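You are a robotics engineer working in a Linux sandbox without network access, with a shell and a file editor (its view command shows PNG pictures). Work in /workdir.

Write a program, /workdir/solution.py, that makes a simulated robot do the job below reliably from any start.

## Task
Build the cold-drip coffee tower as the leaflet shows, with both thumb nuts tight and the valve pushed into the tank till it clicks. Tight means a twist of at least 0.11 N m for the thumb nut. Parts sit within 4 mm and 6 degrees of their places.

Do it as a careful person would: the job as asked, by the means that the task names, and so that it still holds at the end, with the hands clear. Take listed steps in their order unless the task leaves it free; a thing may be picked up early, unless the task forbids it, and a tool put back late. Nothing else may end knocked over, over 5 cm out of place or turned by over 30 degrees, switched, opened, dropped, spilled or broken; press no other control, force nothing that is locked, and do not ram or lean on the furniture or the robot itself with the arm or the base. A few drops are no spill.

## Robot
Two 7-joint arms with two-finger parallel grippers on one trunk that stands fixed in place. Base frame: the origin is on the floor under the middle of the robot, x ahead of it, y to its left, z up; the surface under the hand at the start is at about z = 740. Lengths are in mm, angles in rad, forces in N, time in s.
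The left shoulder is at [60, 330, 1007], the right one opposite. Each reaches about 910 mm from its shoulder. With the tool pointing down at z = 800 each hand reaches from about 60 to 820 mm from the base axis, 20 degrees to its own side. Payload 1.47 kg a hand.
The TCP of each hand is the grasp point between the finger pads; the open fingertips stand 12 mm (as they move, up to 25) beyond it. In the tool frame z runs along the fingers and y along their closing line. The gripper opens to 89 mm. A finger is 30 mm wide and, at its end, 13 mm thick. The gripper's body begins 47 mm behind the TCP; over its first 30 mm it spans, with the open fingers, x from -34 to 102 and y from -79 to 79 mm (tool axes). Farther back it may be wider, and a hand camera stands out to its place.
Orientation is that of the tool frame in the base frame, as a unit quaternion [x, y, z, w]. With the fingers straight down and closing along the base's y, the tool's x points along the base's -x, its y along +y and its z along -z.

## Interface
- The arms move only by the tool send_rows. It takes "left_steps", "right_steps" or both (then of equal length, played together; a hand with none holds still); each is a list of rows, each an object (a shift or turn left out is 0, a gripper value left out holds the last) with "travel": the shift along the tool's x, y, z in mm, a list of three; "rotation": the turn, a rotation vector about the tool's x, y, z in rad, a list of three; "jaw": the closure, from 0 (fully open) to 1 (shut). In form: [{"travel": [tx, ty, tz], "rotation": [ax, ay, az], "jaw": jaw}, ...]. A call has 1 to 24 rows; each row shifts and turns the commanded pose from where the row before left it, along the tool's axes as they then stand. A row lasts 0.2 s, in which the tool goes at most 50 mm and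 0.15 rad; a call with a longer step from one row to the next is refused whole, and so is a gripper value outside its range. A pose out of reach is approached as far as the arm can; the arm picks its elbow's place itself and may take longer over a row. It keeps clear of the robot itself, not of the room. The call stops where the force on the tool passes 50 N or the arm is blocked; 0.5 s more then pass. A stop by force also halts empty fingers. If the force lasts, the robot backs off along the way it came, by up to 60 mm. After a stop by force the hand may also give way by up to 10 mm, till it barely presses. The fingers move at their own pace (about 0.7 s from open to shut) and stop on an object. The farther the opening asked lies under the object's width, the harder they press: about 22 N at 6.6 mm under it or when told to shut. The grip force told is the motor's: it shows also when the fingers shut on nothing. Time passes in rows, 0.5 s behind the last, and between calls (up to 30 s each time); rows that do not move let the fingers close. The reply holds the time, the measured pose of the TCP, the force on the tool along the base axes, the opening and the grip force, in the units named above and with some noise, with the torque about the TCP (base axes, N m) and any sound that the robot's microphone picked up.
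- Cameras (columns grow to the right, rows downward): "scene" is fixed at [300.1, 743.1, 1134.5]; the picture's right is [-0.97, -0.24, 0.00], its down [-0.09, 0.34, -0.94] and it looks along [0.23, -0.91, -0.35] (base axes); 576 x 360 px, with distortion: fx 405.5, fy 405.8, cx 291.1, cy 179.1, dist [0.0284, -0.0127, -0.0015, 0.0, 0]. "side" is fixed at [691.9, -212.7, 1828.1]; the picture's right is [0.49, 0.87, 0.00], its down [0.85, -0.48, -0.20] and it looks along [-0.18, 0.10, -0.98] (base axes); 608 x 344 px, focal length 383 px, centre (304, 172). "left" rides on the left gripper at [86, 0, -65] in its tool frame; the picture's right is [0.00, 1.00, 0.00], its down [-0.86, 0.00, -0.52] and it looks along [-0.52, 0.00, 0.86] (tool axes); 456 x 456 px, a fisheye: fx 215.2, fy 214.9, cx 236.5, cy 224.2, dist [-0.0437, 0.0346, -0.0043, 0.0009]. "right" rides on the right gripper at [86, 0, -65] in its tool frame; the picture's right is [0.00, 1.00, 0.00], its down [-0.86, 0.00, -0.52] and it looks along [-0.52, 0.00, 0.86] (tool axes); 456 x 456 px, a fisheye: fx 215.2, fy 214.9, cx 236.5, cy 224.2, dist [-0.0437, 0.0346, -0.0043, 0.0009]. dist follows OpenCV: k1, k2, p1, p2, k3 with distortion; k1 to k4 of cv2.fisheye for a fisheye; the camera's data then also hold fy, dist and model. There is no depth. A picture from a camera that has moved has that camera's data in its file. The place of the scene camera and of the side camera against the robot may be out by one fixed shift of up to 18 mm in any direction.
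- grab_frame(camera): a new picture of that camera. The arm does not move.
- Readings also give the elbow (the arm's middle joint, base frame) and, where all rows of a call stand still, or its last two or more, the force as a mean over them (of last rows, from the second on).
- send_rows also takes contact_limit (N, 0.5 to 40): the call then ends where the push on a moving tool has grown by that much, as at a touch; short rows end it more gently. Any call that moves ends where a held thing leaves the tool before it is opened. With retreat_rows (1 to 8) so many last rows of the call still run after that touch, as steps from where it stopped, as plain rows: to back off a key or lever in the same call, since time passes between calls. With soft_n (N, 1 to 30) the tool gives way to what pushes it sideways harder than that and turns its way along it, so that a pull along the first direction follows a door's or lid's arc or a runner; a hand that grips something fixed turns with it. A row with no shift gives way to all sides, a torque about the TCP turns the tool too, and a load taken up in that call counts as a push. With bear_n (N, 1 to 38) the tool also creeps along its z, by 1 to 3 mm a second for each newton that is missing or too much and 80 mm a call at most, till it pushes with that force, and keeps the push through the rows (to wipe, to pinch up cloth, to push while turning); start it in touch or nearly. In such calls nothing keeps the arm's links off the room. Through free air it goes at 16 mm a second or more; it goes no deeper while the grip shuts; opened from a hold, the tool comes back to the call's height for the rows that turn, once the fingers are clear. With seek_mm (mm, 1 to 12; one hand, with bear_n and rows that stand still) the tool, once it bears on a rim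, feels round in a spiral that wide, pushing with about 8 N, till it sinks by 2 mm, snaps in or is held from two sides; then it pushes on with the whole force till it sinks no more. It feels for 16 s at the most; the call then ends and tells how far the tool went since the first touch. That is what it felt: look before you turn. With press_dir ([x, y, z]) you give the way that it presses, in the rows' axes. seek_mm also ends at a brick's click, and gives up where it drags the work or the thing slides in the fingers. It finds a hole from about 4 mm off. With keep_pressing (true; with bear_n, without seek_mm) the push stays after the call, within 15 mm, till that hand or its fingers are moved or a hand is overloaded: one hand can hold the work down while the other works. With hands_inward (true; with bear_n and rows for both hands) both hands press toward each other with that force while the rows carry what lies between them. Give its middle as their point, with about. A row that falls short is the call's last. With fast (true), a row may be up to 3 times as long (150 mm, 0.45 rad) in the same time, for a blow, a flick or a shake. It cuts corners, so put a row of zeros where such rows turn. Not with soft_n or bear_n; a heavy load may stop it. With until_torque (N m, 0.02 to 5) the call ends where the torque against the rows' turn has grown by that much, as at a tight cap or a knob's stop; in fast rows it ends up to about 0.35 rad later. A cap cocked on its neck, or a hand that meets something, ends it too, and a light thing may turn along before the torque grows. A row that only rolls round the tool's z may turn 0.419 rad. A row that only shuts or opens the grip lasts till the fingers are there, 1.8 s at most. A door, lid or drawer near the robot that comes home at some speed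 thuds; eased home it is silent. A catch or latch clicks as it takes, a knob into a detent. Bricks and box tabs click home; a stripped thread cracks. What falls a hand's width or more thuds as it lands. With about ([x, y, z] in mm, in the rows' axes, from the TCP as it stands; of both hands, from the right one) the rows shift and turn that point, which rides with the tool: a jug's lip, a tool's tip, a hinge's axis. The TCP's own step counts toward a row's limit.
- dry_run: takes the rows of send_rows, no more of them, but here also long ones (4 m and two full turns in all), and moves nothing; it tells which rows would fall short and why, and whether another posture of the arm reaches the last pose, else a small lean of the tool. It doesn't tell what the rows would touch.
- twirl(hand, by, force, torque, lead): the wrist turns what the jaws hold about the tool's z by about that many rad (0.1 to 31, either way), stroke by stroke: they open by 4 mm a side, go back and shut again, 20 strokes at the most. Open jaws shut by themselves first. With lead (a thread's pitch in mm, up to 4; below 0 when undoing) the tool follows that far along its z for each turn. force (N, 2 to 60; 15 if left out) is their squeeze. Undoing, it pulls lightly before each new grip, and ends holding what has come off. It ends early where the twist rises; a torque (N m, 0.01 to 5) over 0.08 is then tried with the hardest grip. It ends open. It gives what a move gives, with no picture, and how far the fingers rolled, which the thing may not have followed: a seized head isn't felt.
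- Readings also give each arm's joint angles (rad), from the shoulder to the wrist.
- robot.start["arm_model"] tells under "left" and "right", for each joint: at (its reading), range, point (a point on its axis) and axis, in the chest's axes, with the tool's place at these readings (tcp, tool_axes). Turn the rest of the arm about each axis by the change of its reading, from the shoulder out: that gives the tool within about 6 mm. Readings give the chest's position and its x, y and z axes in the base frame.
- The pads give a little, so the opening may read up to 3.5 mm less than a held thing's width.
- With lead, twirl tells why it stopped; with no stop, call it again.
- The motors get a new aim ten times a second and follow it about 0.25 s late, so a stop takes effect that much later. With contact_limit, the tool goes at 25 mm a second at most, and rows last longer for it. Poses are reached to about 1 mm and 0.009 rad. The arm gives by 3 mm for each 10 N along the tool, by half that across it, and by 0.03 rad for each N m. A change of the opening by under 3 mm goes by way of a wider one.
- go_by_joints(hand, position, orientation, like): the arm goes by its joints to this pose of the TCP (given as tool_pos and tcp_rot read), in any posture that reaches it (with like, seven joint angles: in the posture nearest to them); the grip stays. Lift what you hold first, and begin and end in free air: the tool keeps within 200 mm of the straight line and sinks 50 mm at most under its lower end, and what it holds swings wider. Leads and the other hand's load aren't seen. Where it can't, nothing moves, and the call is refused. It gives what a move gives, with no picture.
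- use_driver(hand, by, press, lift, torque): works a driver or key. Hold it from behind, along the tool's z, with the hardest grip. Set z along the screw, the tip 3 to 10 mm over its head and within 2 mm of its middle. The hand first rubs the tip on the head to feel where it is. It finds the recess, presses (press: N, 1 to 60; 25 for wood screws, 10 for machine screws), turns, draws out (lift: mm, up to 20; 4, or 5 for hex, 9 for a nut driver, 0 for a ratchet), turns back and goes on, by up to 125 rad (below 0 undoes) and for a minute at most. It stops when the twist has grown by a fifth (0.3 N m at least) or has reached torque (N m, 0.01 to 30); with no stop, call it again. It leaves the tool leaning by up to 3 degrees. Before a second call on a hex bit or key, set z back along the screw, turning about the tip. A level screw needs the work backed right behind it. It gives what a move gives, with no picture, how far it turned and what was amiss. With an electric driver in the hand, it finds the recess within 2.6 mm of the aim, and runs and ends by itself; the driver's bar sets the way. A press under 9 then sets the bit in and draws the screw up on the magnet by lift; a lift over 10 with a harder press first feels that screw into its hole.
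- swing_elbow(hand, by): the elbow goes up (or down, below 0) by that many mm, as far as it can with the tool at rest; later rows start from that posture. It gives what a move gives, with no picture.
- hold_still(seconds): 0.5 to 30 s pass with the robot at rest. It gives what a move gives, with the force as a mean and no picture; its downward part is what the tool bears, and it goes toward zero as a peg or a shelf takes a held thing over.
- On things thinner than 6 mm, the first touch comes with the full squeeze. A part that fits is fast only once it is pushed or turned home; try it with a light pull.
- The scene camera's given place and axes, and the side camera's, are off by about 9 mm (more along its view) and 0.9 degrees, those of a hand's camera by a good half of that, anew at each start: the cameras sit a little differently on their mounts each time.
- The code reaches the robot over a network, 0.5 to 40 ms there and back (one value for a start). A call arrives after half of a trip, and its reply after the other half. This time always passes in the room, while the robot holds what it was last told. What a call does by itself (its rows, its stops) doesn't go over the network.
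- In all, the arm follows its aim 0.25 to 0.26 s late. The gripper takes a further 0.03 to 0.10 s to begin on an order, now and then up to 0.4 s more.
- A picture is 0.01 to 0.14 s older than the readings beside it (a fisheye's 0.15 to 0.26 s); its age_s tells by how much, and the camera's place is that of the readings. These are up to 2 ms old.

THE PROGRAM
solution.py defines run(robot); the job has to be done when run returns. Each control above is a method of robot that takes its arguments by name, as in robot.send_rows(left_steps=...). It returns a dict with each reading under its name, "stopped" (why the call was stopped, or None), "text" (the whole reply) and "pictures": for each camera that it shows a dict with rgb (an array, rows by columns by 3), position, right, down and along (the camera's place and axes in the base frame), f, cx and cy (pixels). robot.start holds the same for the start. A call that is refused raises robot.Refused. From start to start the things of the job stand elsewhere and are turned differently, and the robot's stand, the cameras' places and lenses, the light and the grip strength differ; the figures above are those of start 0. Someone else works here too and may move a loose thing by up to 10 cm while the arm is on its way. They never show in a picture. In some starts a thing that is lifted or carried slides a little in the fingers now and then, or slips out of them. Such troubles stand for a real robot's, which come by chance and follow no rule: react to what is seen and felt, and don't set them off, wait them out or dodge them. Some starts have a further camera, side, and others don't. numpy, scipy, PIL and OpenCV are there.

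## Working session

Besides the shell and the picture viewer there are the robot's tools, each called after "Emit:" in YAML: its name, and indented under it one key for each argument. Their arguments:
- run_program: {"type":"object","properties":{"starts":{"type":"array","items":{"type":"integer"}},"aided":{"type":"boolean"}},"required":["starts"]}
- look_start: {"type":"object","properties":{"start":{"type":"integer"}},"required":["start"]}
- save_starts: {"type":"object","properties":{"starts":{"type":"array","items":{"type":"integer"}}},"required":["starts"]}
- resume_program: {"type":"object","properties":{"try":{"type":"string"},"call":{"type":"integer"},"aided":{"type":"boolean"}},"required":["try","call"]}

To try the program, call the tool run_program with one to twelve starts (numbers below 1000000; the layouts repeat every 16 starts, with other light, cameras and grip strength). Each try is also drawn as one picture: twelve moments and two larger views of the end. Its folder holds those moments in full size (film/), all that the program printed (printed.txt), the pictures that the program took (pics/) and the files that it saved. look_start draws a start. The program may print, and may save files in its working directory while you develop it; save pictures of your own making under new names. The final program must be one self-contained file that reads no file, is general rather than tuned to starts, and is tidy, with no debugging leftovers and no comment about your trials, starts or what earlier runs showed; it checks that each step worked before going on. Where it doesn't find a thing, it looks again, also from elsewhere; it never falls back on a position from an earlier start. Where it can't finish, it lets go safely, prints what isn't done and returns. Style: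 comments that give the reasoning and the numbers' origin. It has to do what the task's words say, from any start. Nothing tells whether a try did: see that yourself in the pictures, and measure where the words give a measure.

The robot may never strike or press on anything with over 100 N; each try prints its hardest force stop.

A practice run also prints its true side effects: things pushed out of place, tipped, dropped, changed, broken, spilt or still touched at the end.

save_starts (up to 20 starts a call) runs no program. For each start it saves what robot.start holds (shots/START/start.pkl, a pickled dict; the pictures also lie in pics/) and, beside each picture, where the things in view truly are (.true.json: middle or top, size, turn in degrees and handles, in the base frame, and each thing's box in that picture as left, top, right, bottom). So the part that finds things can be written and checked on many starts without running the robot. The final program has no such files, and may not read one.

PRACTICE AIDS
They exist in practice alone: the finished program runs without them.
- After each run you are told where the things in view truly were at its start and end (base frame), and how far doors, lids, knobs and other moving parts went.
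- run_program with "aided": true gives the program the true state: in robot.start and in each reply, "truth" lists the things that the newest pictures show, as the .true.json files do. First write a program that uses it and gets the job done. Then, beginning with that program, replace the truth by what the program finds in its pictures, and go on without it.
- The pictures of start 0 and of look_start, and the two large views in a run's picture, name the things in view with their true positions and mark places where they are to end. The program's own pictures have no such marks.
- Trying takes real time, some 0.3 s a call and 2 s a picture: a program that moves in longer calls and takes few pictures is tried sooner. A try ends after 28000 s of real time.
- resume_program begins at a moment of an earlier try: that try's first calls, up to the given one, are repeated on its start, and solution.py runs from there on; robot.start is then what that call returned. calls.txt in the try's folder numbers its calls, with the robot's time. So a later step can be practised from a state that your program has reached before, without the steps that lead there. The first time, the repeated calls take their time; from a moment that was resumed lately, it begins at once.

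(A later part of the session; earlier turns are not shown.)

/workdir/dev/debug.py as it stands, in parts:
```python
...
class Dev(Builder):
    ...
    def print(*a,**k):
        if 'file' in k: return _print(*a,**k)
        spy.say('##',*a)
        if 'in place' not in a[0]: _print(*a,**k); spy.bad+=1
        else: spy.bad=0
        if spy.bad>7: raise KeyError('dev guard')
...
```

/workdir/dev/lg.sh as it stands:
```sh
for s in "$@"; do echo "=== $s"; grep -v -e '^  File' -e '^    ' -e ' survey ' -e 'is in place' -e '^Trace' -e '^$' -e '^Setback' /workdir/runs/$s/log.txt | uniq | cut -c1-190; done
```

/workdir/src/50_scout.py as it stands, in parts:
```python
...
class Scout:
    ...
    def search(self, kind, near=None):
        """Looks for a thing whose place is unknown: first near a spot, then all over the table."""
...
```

```bash
cd /workdir; cat dev/t14.py dev/data.py dev/ev.sh; ls runs | tail -40; ls runs/021_start16; du -sh runs; df -h . | tail -1
```

```text
exec(open('/workdir/dev/data.py').read())
def err(th,T):
    c=[x for x in T if x.kind is th.kind]; 
    if not c: return 999,0,None
    if th.kind.round:
        # truth gives the middle of the bounding box
        p=carry(th.pose,th.kind.skin); m=th.middle
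        t=min(c,key=lambda x:np.linalg.norm(m-x.t['centre'])); return np.linalg.norm(m-t.t['centre']),lean_of(th.pose)-t.t['tilt'],t
    t=c[0]; d=np.degrees(heading_of(th.pose)-heading_of(t.pose)); per=360 if th.kind in(GLASS_BOARD,LEAFLET) else 180
    return apart(th.pose,t.pose),(d+per/2)%per-per/2,t
def draw(v,things,target,half=60,size=240):
    c=v.pose[:3,3]; a=unit(target-c); r=unit(np.cross(a,UP+[1e-3,0,0])); d=np.cross(a,r); D=np.linalg.norm(target-c)
    g=(np.arange(size)-size/2+.5)*2*half/size
    uv=v.pixels(target+g[None,:,None]*r+g[:,None,None]*d).astype(np.float32); im=cv2.remap(np.clip(v.rgb/v.camera.white*200,0,255).astype(np.uint8),uv,None,cv2.INTER_CUBIC)
    for th in things:
        e=carry(inverse(th.pose),c[None]); o,sh=th.kind.outline(e[None]); ok=sh[0]&~th.kind.hides(o[0,:,:3],e)
        for p in carry(th.pose,o[0,ok,:3])-c:
            p=p*D/(p@a); cv2.circle(im,(int((p@r/half+1)*size/2),int((p@d/half+1)*size/2)),1,(0,255,0),-1)
    return im
if __name__=='__main__':
  for i in map(int,sys.argv[1:]):
    f=SURVEYS[i]; cams,views=load(f); T=true_things(views); found=[]; area=(240,-720,960,640); out=[]
    if f.split('/')[3][-2:] in ('20','28'): views=views[:18]
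    for k in (GLASS_BOARD,SHELF_BOARD,STAND,OAK_SHELF,BLACK_SHELF,LEAFLET,TRAY,VALVE,NUT,NUT,CHAMBER,CARAFE,TANK,LID,SPREADER,FILTER):
        t0=time.time(); log.clear(); 
        th=find(k,[v for v in views if v.tag=='high' or k.round],found,area if k.round else (area[0],-720,1000,720))
        if not th: out.append((k.name,f,0,0,999,0,0,0,9)); continue
        found.append(th); c=[m for m,x in log if x is th][0]
        false=max([0]+[m for m,x in log if err(x,T)[0]>40])
        out.append((k.name,f,time.time()-t0,c,*err(th,T)[:2],false,th.parts[1],max([0]+[m/c for m,x in log if err(x,T)[0]<40 and abs(err(x,T)[1])>10])))
        if k is SHELF_BOARD:
            P=np.vstack([carry(t.pose,t.kind.skin) for t in found]); area=(P[:,0].min()-50,P[:,1].min()-130,P[:,0].max()+130,P[:,1].max()+130)
    pickle.dump(out,open(f'/tmp/ev{i}.pkl','wb'))
"loads the src modules and the survey data"
import sys,pickle,glob,time,os
for f in sorted(glob.glob('/workdir/src/*.py')): exec(compile(open(f).read(),f,'exec'))
cv2.setNumThreads(1)
np.set_printoptions(precision=2,suppress=True,linewidth=200)
def save(n,rgb,gain=1.0): cv2.imwrite('/workdir/view/'+n+'.png',np.clip(rgb[...,::-1]*gain,0,255).astype(np.uint8))
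SURVEYS=sorted(glob.glob('/workdir/runs/01[34]*/survey.pkl'))
NAMES={'drip stand':STAND,'small carafe':CARAFE,'oak shelf':OAK_SHELF,'grounds chamber':CHAMBER,'filter disc':FILTER,'drip spreader':SPREADER,'black shelf':BLACK_SHELF,'thumb nut':NUT,'water tank':TANK,'drip valve':VALVE,'tank lid':LID,'glassware board':GLASS_BOARD,'shelf board':SHELF_BOARD,'tower leaflet':LEAFLET,'scrap tray':TRAY}
def views_of(log):
    cams={}; views=[]
    for r in log:
        s=r.get('side') or list(r['pictures'])[0]; p=r['pictures'][s]; rd=r['readings']
        if s not in cams: cams[s]=Camera(p)
        v=View(cams[s],p,pose(rd[s+'_tool_pos'],Rotation.from_quat(rd[s+'_tcp_rot']).as_rotvec()),rd[s+'_finger_gap']); v.tag=r.get('tag'); v.truth=r['truth']; v.side=s; views.append(v)
    return cams,views
def true_thing(t):
    k=NAMES[t['name']]; a=math.radians(t['yaw'])
    if k is LEAFLET:
        T=pose([*t['centre'][:2],740],[0,0,a])@pose([0,-96.5,0],[math.pi/3,0,0])
    else: T=pose([*t['centre'][:2],t['foot_top_z'][0]],[0,0,a+(math.pi/2 if k in (GLASS_BOARD,SHELF_BOARD,TRAY) else 0)])
    th=Thing(k,T); th.t=t; return th
def true_things(views):
    out={}
    for v in views:
        for t in v.truth:
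            if t['name'] not in NAMES: continue
            key=t['name'] if t['name']!='thumb nut' else (round(t['centre'][0]/8),round(t['centre'][1]/8))
            out.setdefault(key,true_thing(t))
    return list(out.values())
def load(path,tags='good'):
    if tags=='good' and not os.path.exists(path+'.calgood'): tags=None
    c=path+'.cal%s'%(tags or '')
    log=pickle.load(open(path,'rb'))['log'] if path.endswith('.pkl') else [pickle.load(open(f,'rb')) for f in sorted(glob.glob(path+'/snap_*.pkl'))]
    cams,views=views_of(log)
    if not os.path.exists(c):
        for s,cam in cams.items(): cam.calibrate([v for v in views if v.side==s and (tags is None or v.tag==tags)])
        pickle.dump({s:(cam.mount,cam.white) for s,cam in cams.items()},open(c,'wb'))
    for s,x in pickle.load(open(c,'rb')).items(): cams[s].mount,cams[s].white=x
    for v in views: v.develop()
    return cams,views
def best_truth(t,views,others):
    "the true pose of a tilted thing: its azimuth by trial"
    k=t.kind; P=spin(np.arange(0,6.28,.1))@pose(turn=[math.radians(t.t['tilt']),0,0])
    P[:,:3,3]=t.t['centre']-carry(P,k.middle[None])[:,0]; th=Thing(k,P[0]); vs=best_views(th,views,others)
    e,c=likeness(k,P,vs); th.pose=P[e.argmax()]; th.t=t.t; return th,vs
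export OMP_NUM_THREADS=1 OPENBLAS_NUM_THREADS=1; cd /workdir; rm -f /tmp/ev*.pkl
python dev/t14.py 0 1 2 3 4 5 & python dev/t14.py 6 7 8 9 10 11; wait
python - <<'P'
import pickle,glob,numpy as np
R=[r for i in range(12) for r in pickle.load(open(f'/tmp/ev{i}.pkl','rb'))]
for k in dict.fromkeys(r[0] for r in R):
    x=[r for r in R if r[0]==k]; g=np.array([r[2:] for r in x if r[4]<5 and abs(r[5])<5] or [[0]*7])
    print('%-15s'%k,len(g),'t %.1f c %.2f-%.2f d %.1f/%.1f a %.0f false %.2f col %.2f rival %.2f'%(g[:,0].mean(),g[:,1].min(),g[:,1].max(),g[:,2].mean(),g[:,2].max(),abs(g[:,3]).max(),max(r[6] for r in x),g[:,5].min(),g[:,6].max()),*['BAD(%s c%.2f d%.0f a%.0f)'%(r[1].split('/')[3][-2:],r[3],r[4],r[5]) for r in x if not(r[4]<5 and abs(r[5])<5)])
P
011_start24
011_start26
011_start27
011_start28
012_start29
012_start30
012_start31
012_start57
013_start16
013_start17
013_start18
013_start19
013_start20
013_start21
013_start22
013_start23
013_start24
013_start25
013_start26
013_start27
014_start16
014_start23
014_start25
015_start16
015_start19
015_start23
015_start25
015_start26
016_start25
017_start25
018_start25
019_start25
020_start16
020_start25
021_start16
021_start18
021_start19
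021_start23
021_start25
021_start26
calls.txt
d001_survey.pkl
d002_confirm.pkl
d003_grip.pkl
d004_tower.pkl
d005_tower.pkl
d006_confirm.pkl
d007_grip.pkl
d008_tower.pkl
d009_tower.pkl
d010_confirm.pkl
d011_grip.pkl
d012_tower.pkl
d013_tower.pkl
d014_confirm.pkl
d015_grip.pkl
d016_tower.pkl
d017_tower.pkl
d018_confirm.pkl
d019_grip.pkl
d020_tower.pkl
d021_tower.pkl
d022_confirm.pkl
d023_grip.pkl
d024_tower.pkl
d025_tower.pkl
d026_confirm.pkl
d027_confirm.pkl
d028_again.pkl
d029_confirm.pkl
d030_confirm.pkl
d031_grip.pkl
d032_tower.pkl
d033_tower.pkl
d034_tower.pkl
d035_confirm.pkl
d036_again.pkl
d037_confirm.pkl
d038_again.pkl
d039_confirm.pkl
d040_again.pkl
d041_confirm.pkl
d042_confirm.pkl
d043_confirm.pkl
d044_grip.pkl
d045_tower.pkl
d046_tower.pkl
d047_again.pkl
film
film.png
log.txt
pics
printed.txt
solution.py
state128.pkl
state166.pkl
state204.pkl
state242.pkl
state280.pkl
state318.pkl
state357.pkl
state421.pkl
state439.pkl
state469.pkl
state499.pkl
state529.pkl
state89.pkl
2.4G	runs
/dev/vda        252G  3.9G   78G   5% /
```

```bash
cd /workdir; bash dev/lg.sh 021_start19 021_start25
```

```text
=== 021_start19
11 19     adopt
25 45     adopt
85 163     adopt
90 168 == reach
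90 168 == carafe
99 211   confirm True 3 [(0.38, 12)] err [-0.2 -0.5 -0.2] tilt 12/12
99 211   grasp left slant -0 roll 0 hold [-0.   0.  58.6] cost -10.3 [ 0.9  0.8  0.5  1.3 -0.6  1.1 -1.9]
104 221   held gap 55.8
113 237   grip change [0. 0. 0.] [0. 0. 0.] c 0.38 err [0.5 0.2 0.1] tilt 0/0 | prior err [0.5 0.2 0.1] tilt 0/0
113 237   tower True 3 c 0.35 0.35 err [ 0.5 -0.1  0. ] tilt 0/0 yaw -0.4 | host err [ 0.5 -0.1  0. ] tilt 0/0 yaw -0.4
120 248   let go: off plan [-0.6  0.  -0.4] pokes [25.3, 21.6]
131 264   tower True 3 c 0.43 0.43 err [ 0.2 -0.2  0. ] tilt 0/0 yaw -0.3 | host err [ 0.2 -0.2  0. ] tilt 0/0 yaw -0.3
131 264   seat [0.41 0.36] err [-0.  -0.9  0.1] tilt 0/0 z 21.6 cpu 82
131 264 == oak shelf
140 284   confirm True 3 [(0.4, 0)] err [-0.2 -0.8  0.5] tilt 0/0 yaw -0.7
140 284   grasp left slant -0 roll 0 hold [-8.   0.  18.7] cost -10.3 [ 0.3  0.2 -0.   2.3 -0.   0.6 -0.5]
145 293   held gap 58.1
155 309   grip change [0. 0. 0.] [0. 0. 0.] c 0.40 err [ 0.3 -0.9 -0.4] tilt 0/0 yaw -0.0 | prior err [ 0.3 -0.9 -0.4] tilt 0/0 yaw -0.0
155 309   tower True 3 c 0.47 0.47 err [-0.6 -0.7  0. ] tilt 0/0 yaw -0.4 | host err [-0.6 -0.7  0. ] tilt 0/0 yaw -0.4
159 320   let go: off plan [ 0.2  0.4 -0.1] pokes [134.9]
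170 333   tower True 3 c 0.39 0.39 err [-0.4 -0.3  0. ] tilt 0/0 yaw -0.2 | host err [-0.4 -0.3  0. ] tilt 0/0 yaw -0.2
170 333   seat [0.36 0.05] err [-0.3 -0.9  1.1] tilt 0/0 yaw -0.4 z 135.6 cpu 93
170 333 == grounds chamber
179 351   confirm False 3 [] err [ 49.  -60.5  11. ] tilt 0/72
179 351   stray grounds chamber err [ 49.  -60.5  11. ] tilt 0/72
179 351 ## Looking for the grounds chamber again.
179 351   found again grounds chamber [553.  -5. 765.] err [ 0.6 -0.5  0.9] tilt 71/72
189 375   confirm True 3 [(0.27, 47), (0.41, 71), (0.35, 108)] err [0.1 0.1 1. ] tilt 71/72
189 375   grasp right slant -30 roll 0 hold [-7.   0.  68.8] cost -9.2 [-0.   0.8  0.3  1.4  0.4  1.3 -1.5]
194 385   held gap 39.8
204 402   grip change [2.5 0.  1.7] [ 0.3  0.7 -0.2] c 0.47 err [-1.1  0.8  1.3] tilt 23/24 | prior err [0.4 2.  3.6] tilt 22/24
204 402   tower True 3 c 0.44 0.40 err [-0.5  0.5 -0. ] tilt 0/0 yaw 0.0 | host err [-0.4  0.   0.8] tilt 0/0 yaw -0.3
207 410   let go: off plan [-0.1  0.5  1.1] pokes [111.1]
218 425   tower True 3 c 0.42 0.33 err [-0.1  0.3 -0. ] tilt 0/0 yaw 0.1 | host err [-0.3 -0.5  0.7] tilt 0/0 yaw -0.1
218 425   seat [0.41 0.09] err [-0.3  0.5  1.2] tilt 0/0 z 111.2 cpu 113
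218 425 == filter disc
228 444   confirm True 3 [(0.39, 0)] err [-0.4  0.  -0. ] tilt 0/0
228 444   grasp right slant -0 roll 0 hold [-0.   0.  53.4] cost -10.9 [-0.2 -0.1 -0.2  2.6 -0.   0.6 -0.1]
233 452   held gap 11.9
242 468   grip change [ 1.   0.1 -1.8] [-0.1 -4.6 -0. ] c 0.34 err [ 0.2 -0.2  2. ] tilt 5/1 | prior err [-0.6  0.4  0.2] tilt 0/1
242 468   tower True 3 c 0.40 0.43 err [-0.4 -0.  -0. ] tilt 0/0 yaw 0.0 | host err [ 0.1 -0.2  1. ] tilt 0/0
245 474   let go: off plan [-0.1  0.1  0.7] pokes [155.7]
256 487   tower True 3 c 0.26 0.46 err [-0.5  0.4 -0. ] tilt 0/0 yaw -0.1 | host err [-0.8  0.1  1.1] tilt 0/0
256 487   seat [0.43 0.16] err [-0.4 -0.7  0.4] tilt 1/0 z 131.4 cpu 122
256 487 == drip spreader
265 504   confirm True 3 [(0.34, 27)] err [-0.6  0.3  0.6] tilt 27/28
274 520   confirm True 3 [(0.36, 27)] err [-0.6  0.3  0.6] tilt 27/28
274 520   grasp right slant -0 roll 0 hold [-0.   0.  25.2] cost -10.0 [-0.7  0.5  0.2  1.8  0.4  1.1  0.1]
279 528   held gap 41.7
289 547   grip change [0. 0. 0.] [0. 0. 0.] c 0.12 err [-0.8 -0.4 -0.1] tilt 0/2 | prior err [-0.8 -0.4 -0.1] tilt 0/2
289 547   tower True 3 c 0.35 0.42 err [-0.5  0.6 -0. ] tilt 0/0 yaw 0.1 | host err [-0.6  0.2  1.1] tilt 0/0
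292 553   let go: off plan [ 0.3 -0.1  0.6] pokes [173.6]
303 564   tower True 3 c 0.45 0.44 err [-0.5  0.2 -0. ] tilt 0/0 yaw -0.2 | host err [-0.4  0.   1.1] tilt 0/0
303 564   seat [0.36 0.26] err [-0.5  0.3  1.1] tilt 0/0 z 173.6 cpu 133
303 564 == black shelf
313 588   confirm True 3 [(0.36, 0)] err [ 0.1 -1.1  0.5] tilt 0/0 yaw -0.7
313 588   grasp left slant -0 roll 0 hold [-0.   0.  15.7] cost -10.2 [-0.1  0.5  0.3  1.9 -0.2  0.8 -2. ]
318 597   held gap 58.0
328 612   grip change [0. 0. 0.] [0. 0. 0.] c 0.39 err [-0.9 -0.5 -0. ] tilt 0/0 yaw -0.0 | prior err [-0.9 -0.5 -0. ] tilt 0/0 yaw -0.0
328 612   tower True 3 c 0.40 0.40 err [-0.3 -0.5 -0. ] tilt 0/0 yaw -0.4 | host err [-0.3 -0.5 -0. ] tilt 0/0 yaw -0.4
331 619   let go: off plan [ 0.7  0.3 -0.3] pokes [224.7]
342 631   tower True 3 c 0.34 0.34 err [-0.2 -0.6 -0. ] tilt 0/0 yaw -0.3 | host err [-0.2 -0.6 -0. ] tilt 0/0 yaw -0.3
342 631   seat [0.37 0.11] err [-0.1 -0.9  0.8] tilt 1/0 yaw -0.4 z 225.3 cpu 144
342 631 == thumb nut
351 649   confirm True 3 [(0.36, 0)] err [ 0.3 -0.6 -0. ] tilt 0/0
351 649   grasp left slant -0 roll 0 hold [-0.   0.  26.4] cost -10.6 [ 0.3 -0.1 -0.2  2.7 -0.   0.6 -2.5]
356 657   held gap 25.0
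366 674   grip change [0. 0. 0.] [0. 0. 0.] c 0.34 err [ 0.7 -0.2 -0.1] tilt 0/0 | prior err [ 0.7 -0.2 -0.1] tilt 0/0
366 674   tower True 3 c 0.35 0.35 err [-0.2 -0.4 -0. ] tilt 0/0 yaw -0.3 | host err [-0.2 -0.4 -0. ] tilt 0/0 yaw -0.3
369 679   let go: off plan [0.2 0.4 0.2] pokes [241.9]
380 692   tower True 3 c 0.33 0.33 err [-0.6 -1.2 -0. ] tilt 0/0 yaw -0.3 | host err [-0.6 -1.2 -0. ] tilt 0/0 yaw -0.3
380 692   seat [0.42 0.42] err [-0.1 -1.2  0.1] tilt 0/0 z 242.1 cpu 153
380 692 == tighten
384 758     twirl fingers rolled: 14.992
386 810     twirl fingers rolled: 14.992
388 855     twirl fingers rolled: 7.679
388 855     twirl stopped: the twist at the wrist rose to the torque asked for
398 866   tower True 3 c 0.32 0.32 err [-0.6 -1.7 -0. ] tilt 0/0 yaw -0.3 | host err [-0.6 -1.7 -0. ] tilt 0/0 yaw -0.3
398 866   nut err [-0.1 -0.6  0.2] tilt 0/0 z 236.2
398 866 == thumb nut
407 882   confirm True 3 [(0.23, 0), (0.35, 90)] err [-0.2 -0.1 -0.7] tilt 90/90
416 923   confirm True 3 [(0.18, 0), (0.51, 91)] err [-0.3 -0.  -0.7] tilt 91/90
416 923   grasp left slant -45 roll 0 hold [-17.6   0.   23.1] cost -7.5 [-0.2  0.2 -0.2  2.4  0.9  1.1 -2.5]
421 930   held gap 24.6
431 948   grip change [-3.5 -0.   1.3] [-0.  -4.5  0. ] c 0.64 err [ 2.9 -0.4  0.3] tilt 31/32 | prior err [-0.7 -0.3 -0.5] tilt 32/32
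431 948   tower True 3 c 0.37 0.37 err [ 0.5 -0.1 -0. ] tilt 0/0 yaw -0.1 | host err [ 0.5 -0.1 -0. ] tilt 0/0 yaw -0.1
490 1005   let go: off plan [-2.1 -0.6  0.5] pokes [248.9, 248.9, 248.7, 248.5, 248.5, 248.6, 247.6, 248.5, 248.5, 250.0, 247.0, 248.2, 247.9, 247.9, 242.1]
501 1017   tower True 3 c 0.43 0.43 err [ 0.7 -0.4 -0. ] tilt 0/0 yaw 0.1 | host err [ 0.7 -0.4 -0. ] tilt 0/0 yaw 0.1
501 1017   seat [0.31 0.09] err [ 3.9 -2.3 -0.6] tilt 2/0 z 241.4 cpu 195
501 1017 ## Setback: the thumb nut sits 4 mm and 2 degrees off its place.
503 1020 == thumb nut
513 1040   confirm False 3 [] err [ 3.9 -2.3 -0.6] tilt 2/0
513 1040   stray water tank err [-0.4  0.   0.5] tilt 0/0
513 1040 ## Looking for the thumb nut again.
534 1092     adopt
574 1160     adopt
577 1169     adopt
636 1266     adopt
648 1287     adopt
698 1376     adopt
701 1385     adopt
718 1406 ## Setback: the thumb nut is nowhere to be seen.
720 1413 == thumb nut
762 1489     adopt
765 1498     adopt
824 1593     adopt
836 1614     adopt
886 1700     adopt
889 1710     adopt
906 1731 ## Setback: the thumb nut is nowhere to be seen.
908 1736 == thumb nut
950 1812     adopt
953 1821     adopt
1012 1918     adopt
1024 1939     adopt
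1074 2022     adopt
1077 2031     adopt
1094 2052 ## Setback: the thumb nut is nowhere to be seen.
1096 2059 == thumb nut
1138 2135     adopt
1141 2144     adopt
1200 2240     adopt
1212 2261     adopt
1262 2341     adopt
1265 2351     adopt
1282 2371 ## Setback: the thumb nut is nowhere to be seen.
1284 2380 == thumb nut
1326 2455     adopt
1329 2464     adopt
1388 2560     adopt
1400 2580     adopt
1450 2661     adopt
1453 2671     adopt
1470 2692 ## Setback: the thumb nut is nowhere to be seen.
1472 2697 == thumb nut
1514 2773     adopt
1517 2782     adopt
1576 2877     adopt
1588 2898     adopt
1638 2980     adopt
1641 2989     adopt
1658 3010 ## Setback: the thumb nut is nowhere to be seen.
1658 3010 Traceback (most recent call last):
<run_path>.Setback: the thumb nut is nowhere to be seen
During handling of the above exception, another exception occurred:
KeyError: 'dev guard'
=== 021_start25
24 40     adopt
80 154     adopt
88 164 == reach
88 164 == carafe
98 209   confirm True 3 [(0.43, 0)] err [0.4 0.5 0.5] tilt 0/0
98 209   grasp right slant -0 roll 0 hold [-0.   0.  58.6] cost -10.8 [-0.4 -0.2  0.2  2.6  0.1  0.8 -2.3]
103 219   held gap 55.9
112 235   grip change [0. 0. 0.] [0. 0. 0.] c 0.34 err [-0.3  0.2 -0.2] tilt 0/0 | prior err [-0.3  0.2 -0.2] tilt 0/0
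112 235   tower True 3 c 0.37 0.37 err [-0.7  0.7  0. ] tilt 0/0 yaw 0.2 | host err [-0.7  0.7  0. ] tilt 0/0 yaw 0.2
115 244   let go: off plan [-0.1  0.1 -0.2] pokes [21.8]
126 261   tower True 3 c 0.45 0.45 err [-0.9  0.6  0. ] tilt 0/0 yaw 0.3 | host err [-0.9  0.6  0. ] tilt 0/0 yaw 0.3
126 261   seat [0.44 0.39] err [-0.2 -0.1  0.2] tilt 0/0 z 21.7 cpu 78
126 261 == oak shelf
136 286   confirm True 3 [(0.39, 0)] err [-0.8 -0.5  0.5] tilt 0/0 yaw -0.1
136 286   grasp left slant -0 roll 0 hold [-8.   0.  18.7] cost -10.2 [ 0.1  0.5  0.2  1.9 -0.1  0.8 -0.4]
141 296   held gap 58.0
151 312   grip change [0. 0. 0.] [0. 0. 0.] c 0.36 err [-1.1 -0.1  0.2] tilt 0/0 yaw -0.2 | prior err [-1.1 -0.1  0.2] tilt 0/0 yaw -0.2
151 312   tower True 3 c 0.46 0.46 err [-0.8 -0.6  0. ] tilt 0/0 yaw 0.1 | host err [-0.8 -0.6  0. ] tilt 0/0 yaw 0.1
155 324   let go: off plan [ 0.1 -0.3  0.1] pokes [135.1]
166 338   tower True 3 c 0.33 0.33 err [-0.5  0.   0. ] tilt 0/0 yaw -0.1 | host err [-0.5  0.   0. ] tilt 0/0 yaw -0.1
166 338   seat [0.4  0.06] err [-0.1  0.4  0.7] tilt 0/0 yaw 0.0 z 135.2 cpu 90
166 338 == grounds chamber
176 361   confirm True 3 [(0.42, 0)] err [-0.6 -0.1  0. ] tilt 0/0
176 361   grasp right slant -0 roll 0 hold [-0.  0. 66.] cost -10.8 [-0.1  0.7  0.3  1.4 -0.2  1.1 -1.3]
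181 370   held gap 39.6
190 386   grip change [0. 0. 0.] [0. 0. 0.] c 0.37 err [ 0.2 -0.  -0.2] tilt 0/0 | prior err [ 0.2 -0.  -0.2] tilt 0/0
190 386   tower True 3 c 0.36 0.48 err [-0.5  0.6  0. ] tilt 0/0 yaw 0.2 | host err [-0.1  1.1  0.7] tilt 0/0 yaw 0.2
193 393   let go: off plan [ 0.2 -0.3  0. ] pokes [110.0]
204 405   tower True 3 c 0.42 0.36 err [-0.8  0.6  0. ] tilt 0/0 yaw 0.2 | host err [-0.3  0.9  0.6] tilt 0/0 yaw 0.1
204 405   seat [0.4  0.23] err [-0.4  0.6  1.5] tilt 1/0 z 111.5 cpu 98
204 405 == filter disc
213 421   confirm True 3 [(0.32, 0)] err [ 0.3  0.2 -0. ] tilt 0/0
213 421   grasp right slant -0 roll 0 hold [-0.   0.  53.4] cost -10.8 [-0.6  0.1 -0.1  2.4  0.   0.7 -2.3]
218 428   held gap 11.5
228 448   grip change [-1. -0.  0.] [ 0.1 -4.1  0. ] c 0.33 err [0.4 0.1 0.3] tilt 4/0 | prior err [-0.6 -0.2  0.3] tilt 0/0
228 448   tower True 3 c 0.41 0.43 err [-0.6  0.6  0. ] tilt 0/0 yaw 0.3 | host err [-0.1  0.4  1.4] tilt 1/0
231 456   let go: off plan [-0.2 -0.3 -1.7] pokes [153.3]
242 468   tower True 3 c 0.38 0.44 err [-1.7  1.3 -0. ] tilt 0/0 yaw 0.1 | host err [-0.8  0.3  1.4] tilt 1/0
242 468   seat [0.36 0.14] err [-0.4  0.9 -1.2] tilt 0/0 z 129.8 cpu 107
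242 468 == drip spreader
251 484   confirm True 3 [(0.4, 0), (0.3, 180)] err [0.  0.6 0.5] tilt 0/0
251 484   grasp right slant -0 roll 0 hold [-0.   0.  25.2] cost -10.2 [-0.5  0.3  0.1  2.  -0.1  0.8 -2.9]
256 497   held gap 41.8
265 512   grip change [0. 0. 0.] [0. 0. 0.] c 0.06 err [ 0.2 -0.1 -5.1] tilt 0/1 | prior err [ 0.2 -0.1 -5.1] tilt 0/1
265 512   tower True 3 c 0.30 0.42 err [-1.5  1.3 -0. ] tilt 0/0 yaw 0.1 | host err [-0.7  0.4  1.2] tilt 1/0
378 619 ## Setback: the drip spreader stops 7 mm above its place.
378 619   set down [489.1  75.  748. ]
381 626   grip change [-1.3  0.  -3.8] [ 0.  -1.6  0. ] c 0.07 err [ 0.7 -0.5 -1.3] tilt 2/1 | prior err [-0.4  0.1 -5.1] tilt 0/1
381 626 ## Setback: the drip spreader can't be put in its place as it is held.
381 626   set down [489.1  75.  748. ]
381 626 ## Setback: the drip spreader can't be put in its place as it is held.
381 626   set down [489.1  75.  748. ]
381 626 ## Setback: the drip spreader can't be put in its place as it is held.
381 626   set down [489.1  75.  748. ]
381 626 ## Setback: the drip spreader can't be put in its place as it is held.
381 626   set down [489.1  75.  748. ]
381 626 ## Setback: the drip spreader can't be put in its place as it is held.
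381 626   set down [489.1  75.  748. ]
381 626 ## Setback: the drip spreader can't be put in its place as it is held.
381 626   set down [489.1  75.  748. ]
381 626 ## Setback: the drip spreader can't be put in its place as it is held.
381 626 Traceback (most recent call last):
<run_path>.Setback: the drip spreader can't be put in its place as it is held
During handling of the above exception, another exception occurred:
KeyError: 'dev guard'
```

```bash
cd /workdir; grep -h "grip change" runs/0{15,16,17,18,19,20,21}*/log.txt | wc -l; for d in runs/0{15,16,17,18,19,20,21}*; do awk -v d=$d '/==/{k=$4" "$5} /grip change/{print d,k,$0}' $d/log.txt; done | python -c "
import sys,re,numpy as np
for l in sys.stdin:
    m=re.search(r'prior err \[(.*?)\]',l)
    if m:
        e=np.array(m.group(1).split(),float)
        if np.linalg.norm(e)>2.5: print(l[5:].strip()[:200])
"; bash dev/lg.sh 021_start18 | head -40; bash dev/lg.sh 021_start23 021_start26 | grep -A40 -e "== water tank" | head -90
```

```text
80
021_start19 grounds chamber 204 402   grip change [2.5 0.  1.7] [ 0.3  0.7 -0.2] c 0.47 err [-1.1  0.8  1.3] tilt 23/24 | prior err [0.4 2.  3.6] tilt 22/24
021_start23 drip valve 775 1657   grip change [1.7 0.1 0.8] [-0.2  0.7 -0. ] c 0.09 err [-0.6  0.5  5.8] tilt 1/3 | prior err [-1.8  1.9  6.2] tilt 0/3
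021_start23 drip valve 891 1810   grip change [-4.2  0.1  3.4] [ -0.2 -11.7  -0.1] c 0.40 err [-5.3  4.2 -5.8] tilt 12/1 | prior err [-3.3  2.4 -1.2] tilt 0/1
021_start25 drip spreader 265 512   grip change [0. 0. 0.] [0. 0. 0.] c 0.06 err [ 0.2 -0.1 -5.1] tilt 0/1 | prior err [ 0.2 -0.1 -5.1] tilt 0/1
021_start25 drip spreader 381 626   grip change [-1.3  0.  -3.8] [ 0.  -1.6  0. ] c 0.07 err [ 0.7 -0.5 -1.3] tilt 2/1 | prior err [-0.4  0.1 -5.1] tilt 0/1
021_start26 water tank 842 1506   grip change [-0.6  0.  -0.8] [-0.1 -2.4 -0. ] c 0.00 err [-0.6  0.9  4. ] tilt 2/1 | prior err [-1.   1.3  3.2] tilt 0/1
021_start26 drip valve 918 1632   grip change [-17.    0.1 -13.6] [-0.2 -9.8 -0. ] c 0.18 err [ -4.4 -18.7  11.4] tilt 10/2 | prior err [-0.  -2.4 -2.4] tilt 0/2
021_start26 drip valve 1108 2000   grip change [-4.1  0.   8.3] [0.1 1.7 0.1] c 0.31 err [ 10.8   8.6 -12. ] tilt 32/38 | prior err [10.1  3.8 -4.2] tilt 32/38
021_start26 drip valve 1210 2111   grip change [3.7 0.  1.2] [0.  1.3 0. ] c 0.24 err [ -6.8  -3.8 -30.1] tilt 69/97 | prior err [ -6.   -6.6 -27.5] tilt 70/97
021_start26 drip valve 1248 2197   grip change [0. 0. 0.] [0. 0. 0.] c 0.14 err [ 5.9  6.6 -7.4] tilt 32/36 | prior err [ 5.9  6.6 -7.4] tilt 32/36
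021_start26 drip valve 1369 2321   grip change [-5.7  0.  -4.2] [ 0.  -5.4  0. ] c 0.08 err [-2.3 -8.1 -8.3] tilt 79/90 | prior err [ -3.8  -5.  -14.4] tilt 74/90
=== 021_start18
24 40     adopt
83 156     adopt
88 161 == reach
88 161 == carafe
98 208   confirm True 3 [(0.41, 0)] err [-0.7 -0.6  0.5] tilt 0/0
98 208   grasp right slant -0 roll 0 hold [-0.   0.  58.6] cost -10.8 [-0.5 -0.3  0.4  2.6  0.2  0.8 -1.8]
103 219   held gap 55.3
112 234   grip change [0. 0. 0.] [0. 0. 0.] c 0.31 err [ 0.1 -0.1 -0.3] tilt 0/0 | prior err [ 0.1 -0.1 -0.3] tilt 0/0
112 234   tower True 3 c 0.39 0.39 err [-0.5  0.3  0. ] tilt 0/0 yaw 0.4 | host err [-0.5  0.3  0. ] tilt 0/0 yaw 0.4
115 243   let go: off plan [-0.3  0.1 -0.1] pokes [21.9]
126 260   tower True 3 c 0.46 0.46 err [-0.3  0.4  0. ] tilt 0/0 yaw 0.3 | host err [-0.3  0.4  0. ] tilt 0/0 yaw 0.3
126 260   seat [0.4  0.37] err [-0.5 -0.8  0.9] tilt 0/0 z 22.4 cpu 80
126 260 == oak shelf
135 278   confirm True 3 [(0.42, 0)] err [-0.4  0.1  0.5] tilt 0/0 yaw 0.3
135 278   grasp right slant -0 roll 0 hold [-8.   0.  18.7] cost -10.1 [ 0.5  0.7  0.3  1.6 -0.3  0.9  0.2]
140 287   held gap 57.9
141 290     send_rows stopped in row 9 (right hand): the held thing left the tool; the commanded pose is now the measured one
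141 290     astray right [ 0.41  0.87  0.42  1.12 -0.38  1.24 -0.78] [ 0.36  0.19  0.03  1.62 -0.01  1.33 -1.28] 275.1
141 290 ## Setback: the oak shelf has left the fingers.
143 293 ## Looking for the oak shelf again.
159 322   found again oak shelf [534. 113. 766.] err [-0.5 -0.7 -6.5] tilt 0/13 yaw -0.4
159 322 == oak shelf
159 322 ## Looking for the oak shelf again.
178 377   found again oak shelf [535. 114. 766.] err [-0.1  0.1 -6.5] tilt 0/13 yaw -0.5
178 377 ## Setback: no arm could take the oak shelf from where it seemed to lie to its place.
180 381 == oak shelf
180 381 ## Looking for the oak shelf again.
183 414     adopt
200 435   found again oak shelf [535. 114. 766.] err [-0.   0.1 -6.5] tilt 0/13 yaw -0.2
200 435 ## Setback: no arm could take the oak shelf from where it seemed to lie to its place.
202 439 == oak shelf
202 439 ## Looking for the oak shelf again.
214 483     adopt
222 492   found again oak shelf [535. 113. 766.] err [-0.1 -1.4 -6.5] tilt 0/13 yaw -0.6
222 492 ## Setback: no arm could take the oak shelf from where it seemed to lie to its place.
222 492 Traceback (most recent call last):
<run_path>.Setback: no arm could take the oak shelf from where it seemed to lie to its place
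During handling of the above exception, another exception occurred:
KeyError: 'dev guard'
712 1549 == water tank
721 1564   confirm True 3 [(0.36, 0)] err [ 0.2 -0.2  0.5] tilt 0/0
721 1564   grasp right slant -0 roll 0 hold [-0.   0.  80.2] cost -10.8 [-0.3  0.4  0.   1.7 -0.   1.  -1. ]
726 1573   held gap 57.6
735 1588   grip change [0. 0. 0.] [0. 0. 0.] c 0.00 err [ 0.2 -0.2 -0.5] tilt 0/1 | prior err [ 0.2 -0.2 -0.5] tilt 0/1
735 1588   tower True 3 c 0.39 0.32 err [-0.5 -0.3  0. ] tilt 0/0 yaw -0.0 | host err [0.4 0.5 0.9] tilt 0/0 yaw 0.2
738 1595   let go: off plan [-0.6  0.4  0.1] pokes [209.1]
749 1608   tower True 3 c 0.39 0.46 err [-0.4 -0.5  0. ] tilt 0/0 yaw 0.2 | host err [ 0.6 -0.2  0.9] tilt 1/0 yaw 0.3
749 1608   seat [0.44 0.19] err [0.1 0.  1.1] tilt 0/0 z 209.6 cpu 239
749 1608 == drip valve
758 1626   confirm True 3 [(0.46, 0)] err [-0.2 -0.   0.5] tilt 0/0
758 1626   grasp right slant 15 roll 0 hold [  1.4   0.  118.6] cost -10.6 [-0.2  0.6 -0.   1.4  0.3  1.1 -0.6]
763 1635   held gap 11.7
772 1650   grip change [-0.7  0.2 -6.9] [-0.3  2.7 -0.1] c 0.17 err [-2.9 -1.   6.4] tilt 10/11 | prior err [-0.9  0.4 -0.2] tilt 11/11
772 1650   tower True 3 c 0.37 0.00 err [-0.7 -0.6  0. ] tilt 0/0 yaw 0.2 | host err [-0.3 -0.1  1.1] tilt 1/0
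772 1650 ## Setback: the drip valve can't be put in its place as it is held.
772 1650   set down [ 734.8 -395.   748. ]
775 1657   grip change [1.7 0.1 0.8] [-0.2  0.7 -0. ] c 0.09 err [-0.6  0.5  5.8] tilt 1/3 | prior err [-1.8  1.9  6.2] tilt 0/3
777 1662   let go: off plan [0.1 0.3 6.1] pokes [14.1]
780 1667 == drip valve
789 1681   confirm True 3 [(0.4, 0)] err [ 2.2 -4.1 -0.5] tilt 0/4
798 1697   confirm True 3 [(0.38, 0)] err [ 1.6 -4.1 -0.5] tilt 0/4
798 1697   grasp right slant 15 roll 0 hold [  1.4   0.  118.6] cost -10.6 [-0.1  0.4  0.   1.8 -0.1  0.7 -0.6]
803 1707   held gap 11.7
813 1723   grip change [-7.9  0.2 -1.5] [-0.1 -5.7 -0. ] c 0.50 err [-7.7  0.  -0.3] tilt 15/12 | prior err [ 0.4  0.2 -0.2] tilt 12/12
813 1723   tower True 3 c 0.35 0.00 err [-0.6 -0.4  0. ] tilt 0/0 yaw 0.1 | host err [-0.2  0.1  1.1] tilt 1/0
885 1795     send_rows heard: snap
887 1800 ## Setback: the valve gave no click.
887 1800   set down [ 738.6 -401.1  748. ]
891 1810   grip change [-4.2  0.1  3.4] [ -0.2 -11.7  -0.1] c 0.40 err [-5.3  4.2 -5.8] tilt 12/1 | prior err [-3.3  2.4 -1.2] tilt 0/1
893 1814   let go: off plan [ 0.1 -0.5 24.7] pokes [235.7, 235.8, 236.3, 236.1, 235.5, 236.4, 235.6, 235.3, 236.2, 234.6, 235.8, 235.8, 234.9, 235.9, 234.6, 234.8, 235.3, 216.6, 215.6, 215.6
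896 1818 == drip valve
905 1832   confirm False 3 [] err [-75.4  82.9  37.5] tilt 0/97
905 1832   stray drip valve err [-75.4  82.9  37.5] tilt 0/97
905 1832 ## Looking for the drip valve again.
966 1952     adopt
974 1967     astray left [-0.34  0.74  0.83  1.38 -0.55  1.26  0.87] [ 0.23  0.58 -0.02  1.4   0.01  1.16  0.56] 2.5
978 1973     adopt
1000 2015     astray right [ 0.23  1.02 -0.69  0.8   0.57  1.47  2.2 ] [-0.02  0.92 -0.07  0.84  0.05  1.39  2.38] 1.3
1003 2018     astray right [ 0.32  0.96 -0.75  0.93  0.6   1.42  2.53] [ 0.01  0.86 -0.08  0.94  0.06  1.34  2.74] 1.8
1015 2045     astray left [-0.01  1.    0.59  0.79 -0.49  1.46  0.55] [ 0.24  0.92 -0.01  0.83  0.01  1.39  0.37] 1.6
--
588 1244 == water tank
598 1265   confirm True 3 [(0.36, 0)] err [ 0.5 -0.1  0.5] tilt 0/0
598 1265   grasp right slant -0 roll 0 hold [-0.   0.  80.2] cost -10.2 [ 0.4  0.5 -0.3  1.6  0.2  1.  -2.9]
603 1275   held gap 57.8
612 1289   grip change [ 2.1  0.2 -4.5] [-0.  -1.1 -0. ] c 0.00 err [-1.   0.9  4.6] tilt 1/0 | prior err [ 0.8 -0.3  0.1] tilt 0/0
612 1289   tower True 3 c 0.26 0.37 err [-0.2  0.2  0. ] tilt 0/0 yaw -0.3 | host err [-0.8 -0.1  1.1] tilt 0/0 yaw 0.1
839 1499 ## Setback: the water tank stops 4 mm above its place.
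839 1499   set down [ 619.5 -205.1  748. ]
842 1506   grip change [-0.6  0.  -0.8] [-0.1 -2.4 -0. ] c 0.00 err [-0.6  0.9  4. ] tilt 2/1 | prior err [-1.   1.3  3.2] tilt 0/1
844 1510   let go: off plan [ 0.  -0.2  4.7] pokes [224.6, 213.4, 213.6, 213.3, 213.1, 213.7, 213.6, 213.6, 213.1, 213.3, 213.4, 213.3, 213.6, 213.6, 213.6, 213.5, 213.5, 213.2, 213.2, 213.4
847 1514 == water tank
856 1524   confirm True 3 [(0.36, 0)] err [ 0.8 -0.4  0.5] tilt 0/0
856 1524   grasp right slant -0 roll 0 hold [-0.   0.  80.2] cost -10.8 [ 0.3  0.4 -0.3  1.8  0.1  1.  -2.3]
861 1534   held gap 57.4
870 1547   grip change [ 0.7 -0.  -2.6] [ 0.3 -0.3  0. ] c 0.00 err [-0.   0.4  2.6] tilt 0/1 | prior err [0.6 0.  0. ] tilt 0/1
870 1547   tower True 3 c 0.29 0.40 err [-0.9 -0.   0. ] tilt 0/0 yaw -0.1 | host err [-0.6 -0.2  1.4] tilt 1/0 yaw 0.3
873 1554   let go: off plan [ 0.6 -0.6  2.6] pokes [211.6]
884 1567   tower True 3 c 0.29 0.30 err [-0.6 -0.2  0. ] tilt 0/0 yaw -0.1 | host err [-0.  -0.5  1.3] tilt 1/0 yaw 0.4
884 1567   seat [0.37 0.18] err [-0.3  0.2  2. ] tilt 0/0 z 210.5 cpu 189
884 1567 == drip valve
893 1581   confirm True 3 [(0.46, 0)] err [0.  0.4 0.5] tilt 0/0
893 1581   grasp right slant -0 roll 0 hold [ -0.    0.  119.4] cost -10.6 [ 0.3  0.5 -0.5  1.5  0.3  1.1 -1.5]
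898 1591   held gap 11.7
908 1607   grip change [-3.1  0.1  1.6] [ 0.2  0.4 -0. ] c 0.62 err [ 3.   1.3 -1.4] tilt 0/0 | prior err [-0.   0.4  0.2] tilt 0/0
908 1607   tower True 3 c 0.39 0.00 err [-1.1 -0.3  0. ] tilt 0/0 yaw -0.2 | host err [-0.8 -0.2  2. ] tilt 0/0
911 1617     send_rows heard: snap
914 1624 ## Setback: the valve gave no click.
914 1624   set down [ 594.  -362.6  748. ]
918 1632   grip change [-17.    0.1 -13.6] [-0.2 -9.8 -0. ] c 0.18 err [ -4.4 -18.7  11.4] tilt 10/2 | prior err [-0.  -2.4 -2.4] tilt 0/2
920 1637   let go: off plan [ 0.7  0.3 28. ] pokes [215.5, 215.2, 215.2, 36.0]
923 1641 == drip valve
932 1652   confirm False 3 [] err [  9.  -99.6  28.5] tilt 0/85
932 1652   stray drip valve err [  9.  -99.6  28.5] tilt 0/85
932 1652 ## Looking for the drip valve again.
948 1681     astray right [ 1.1   0.47 -1.33  2.02  0.53  1.07  2.38] [-0.06  0.14 -0.03  2.04  0.01  0.96  2.76] 0.9
972 1734     astray right [ 2.37 -0.69 -1.32  1.83 -0.67  1.53 -1.96] [ 0.65 -0.05 -0.01  1.88 -0.    1.3  -2.48] 2.8
975 1738     astray right [ 2.4  -0.56 -1.41  1.8  -0.55  1.46 -1.68] [ 0.66 -0.01 -0.    1.84 -0.    1.31 -2.11] 1.6
981 1748     astray right [ 1.4   0.72 -1.31  1.5   0.7   1.45  0.1 ] [ 0.51  0.34 -0.01  1.54  0.    1.26  0.52] 1.7
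984 1754     astray right [ 1.78  0.79 -1.79  1.74  0.77  1.6   1.27] [ 0.5   0.03 -0.    1.8   0.    1.32  1.83] 1.2
988 1763     adopt
993 1773     adopt
1054 1878     adopt
1057 1888     adopt
1074 1909   found again drip valve [ 587. -261.  771.] err [  2.3   1.6 -10. ] tilt 70/85
1084 1947   confirm True 3 [(0.09, 89), (0.24, 72), (0.31, 70)] err [ -0.1   2.1 -12.8] tilt 70/85
1093 1972   confirm True 3 [(0.08, 88), (0.27, 72), (0.25, 77), (0.09, 125)] err [ -1.    1.6 -13.1] tilt 70/85
1093 1972   grasp right slant 45 roll 0 hold [ 12.6   0.  122.1] cost -9.9 [ 0.3  0.7  0.1  1.4 -0.4  1.4 -0.4]
1098 1981   held gap 11.7grep: runs/016*/log.txt: No such file or directory
grep: runs/017*/log.txt: No such file or directory
grep: runs/018*/log.txt: No such file or directory
grep: runs/019*/log.txt: No such file or directory
awk: fatal: cannot open file `runs/016_start25/log.txt' for reading: No such file or directory
awk: fatal: cannot open file `runs/017_start25/log.txt' for reading: No such file or directory
awk: fatal: cannot open file `runs/018_start25/log.txt' for reading: No such file or directory
awk: fatal: cannot open file `runs/019_start25/log.txt' for reading: No such file or directory
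```

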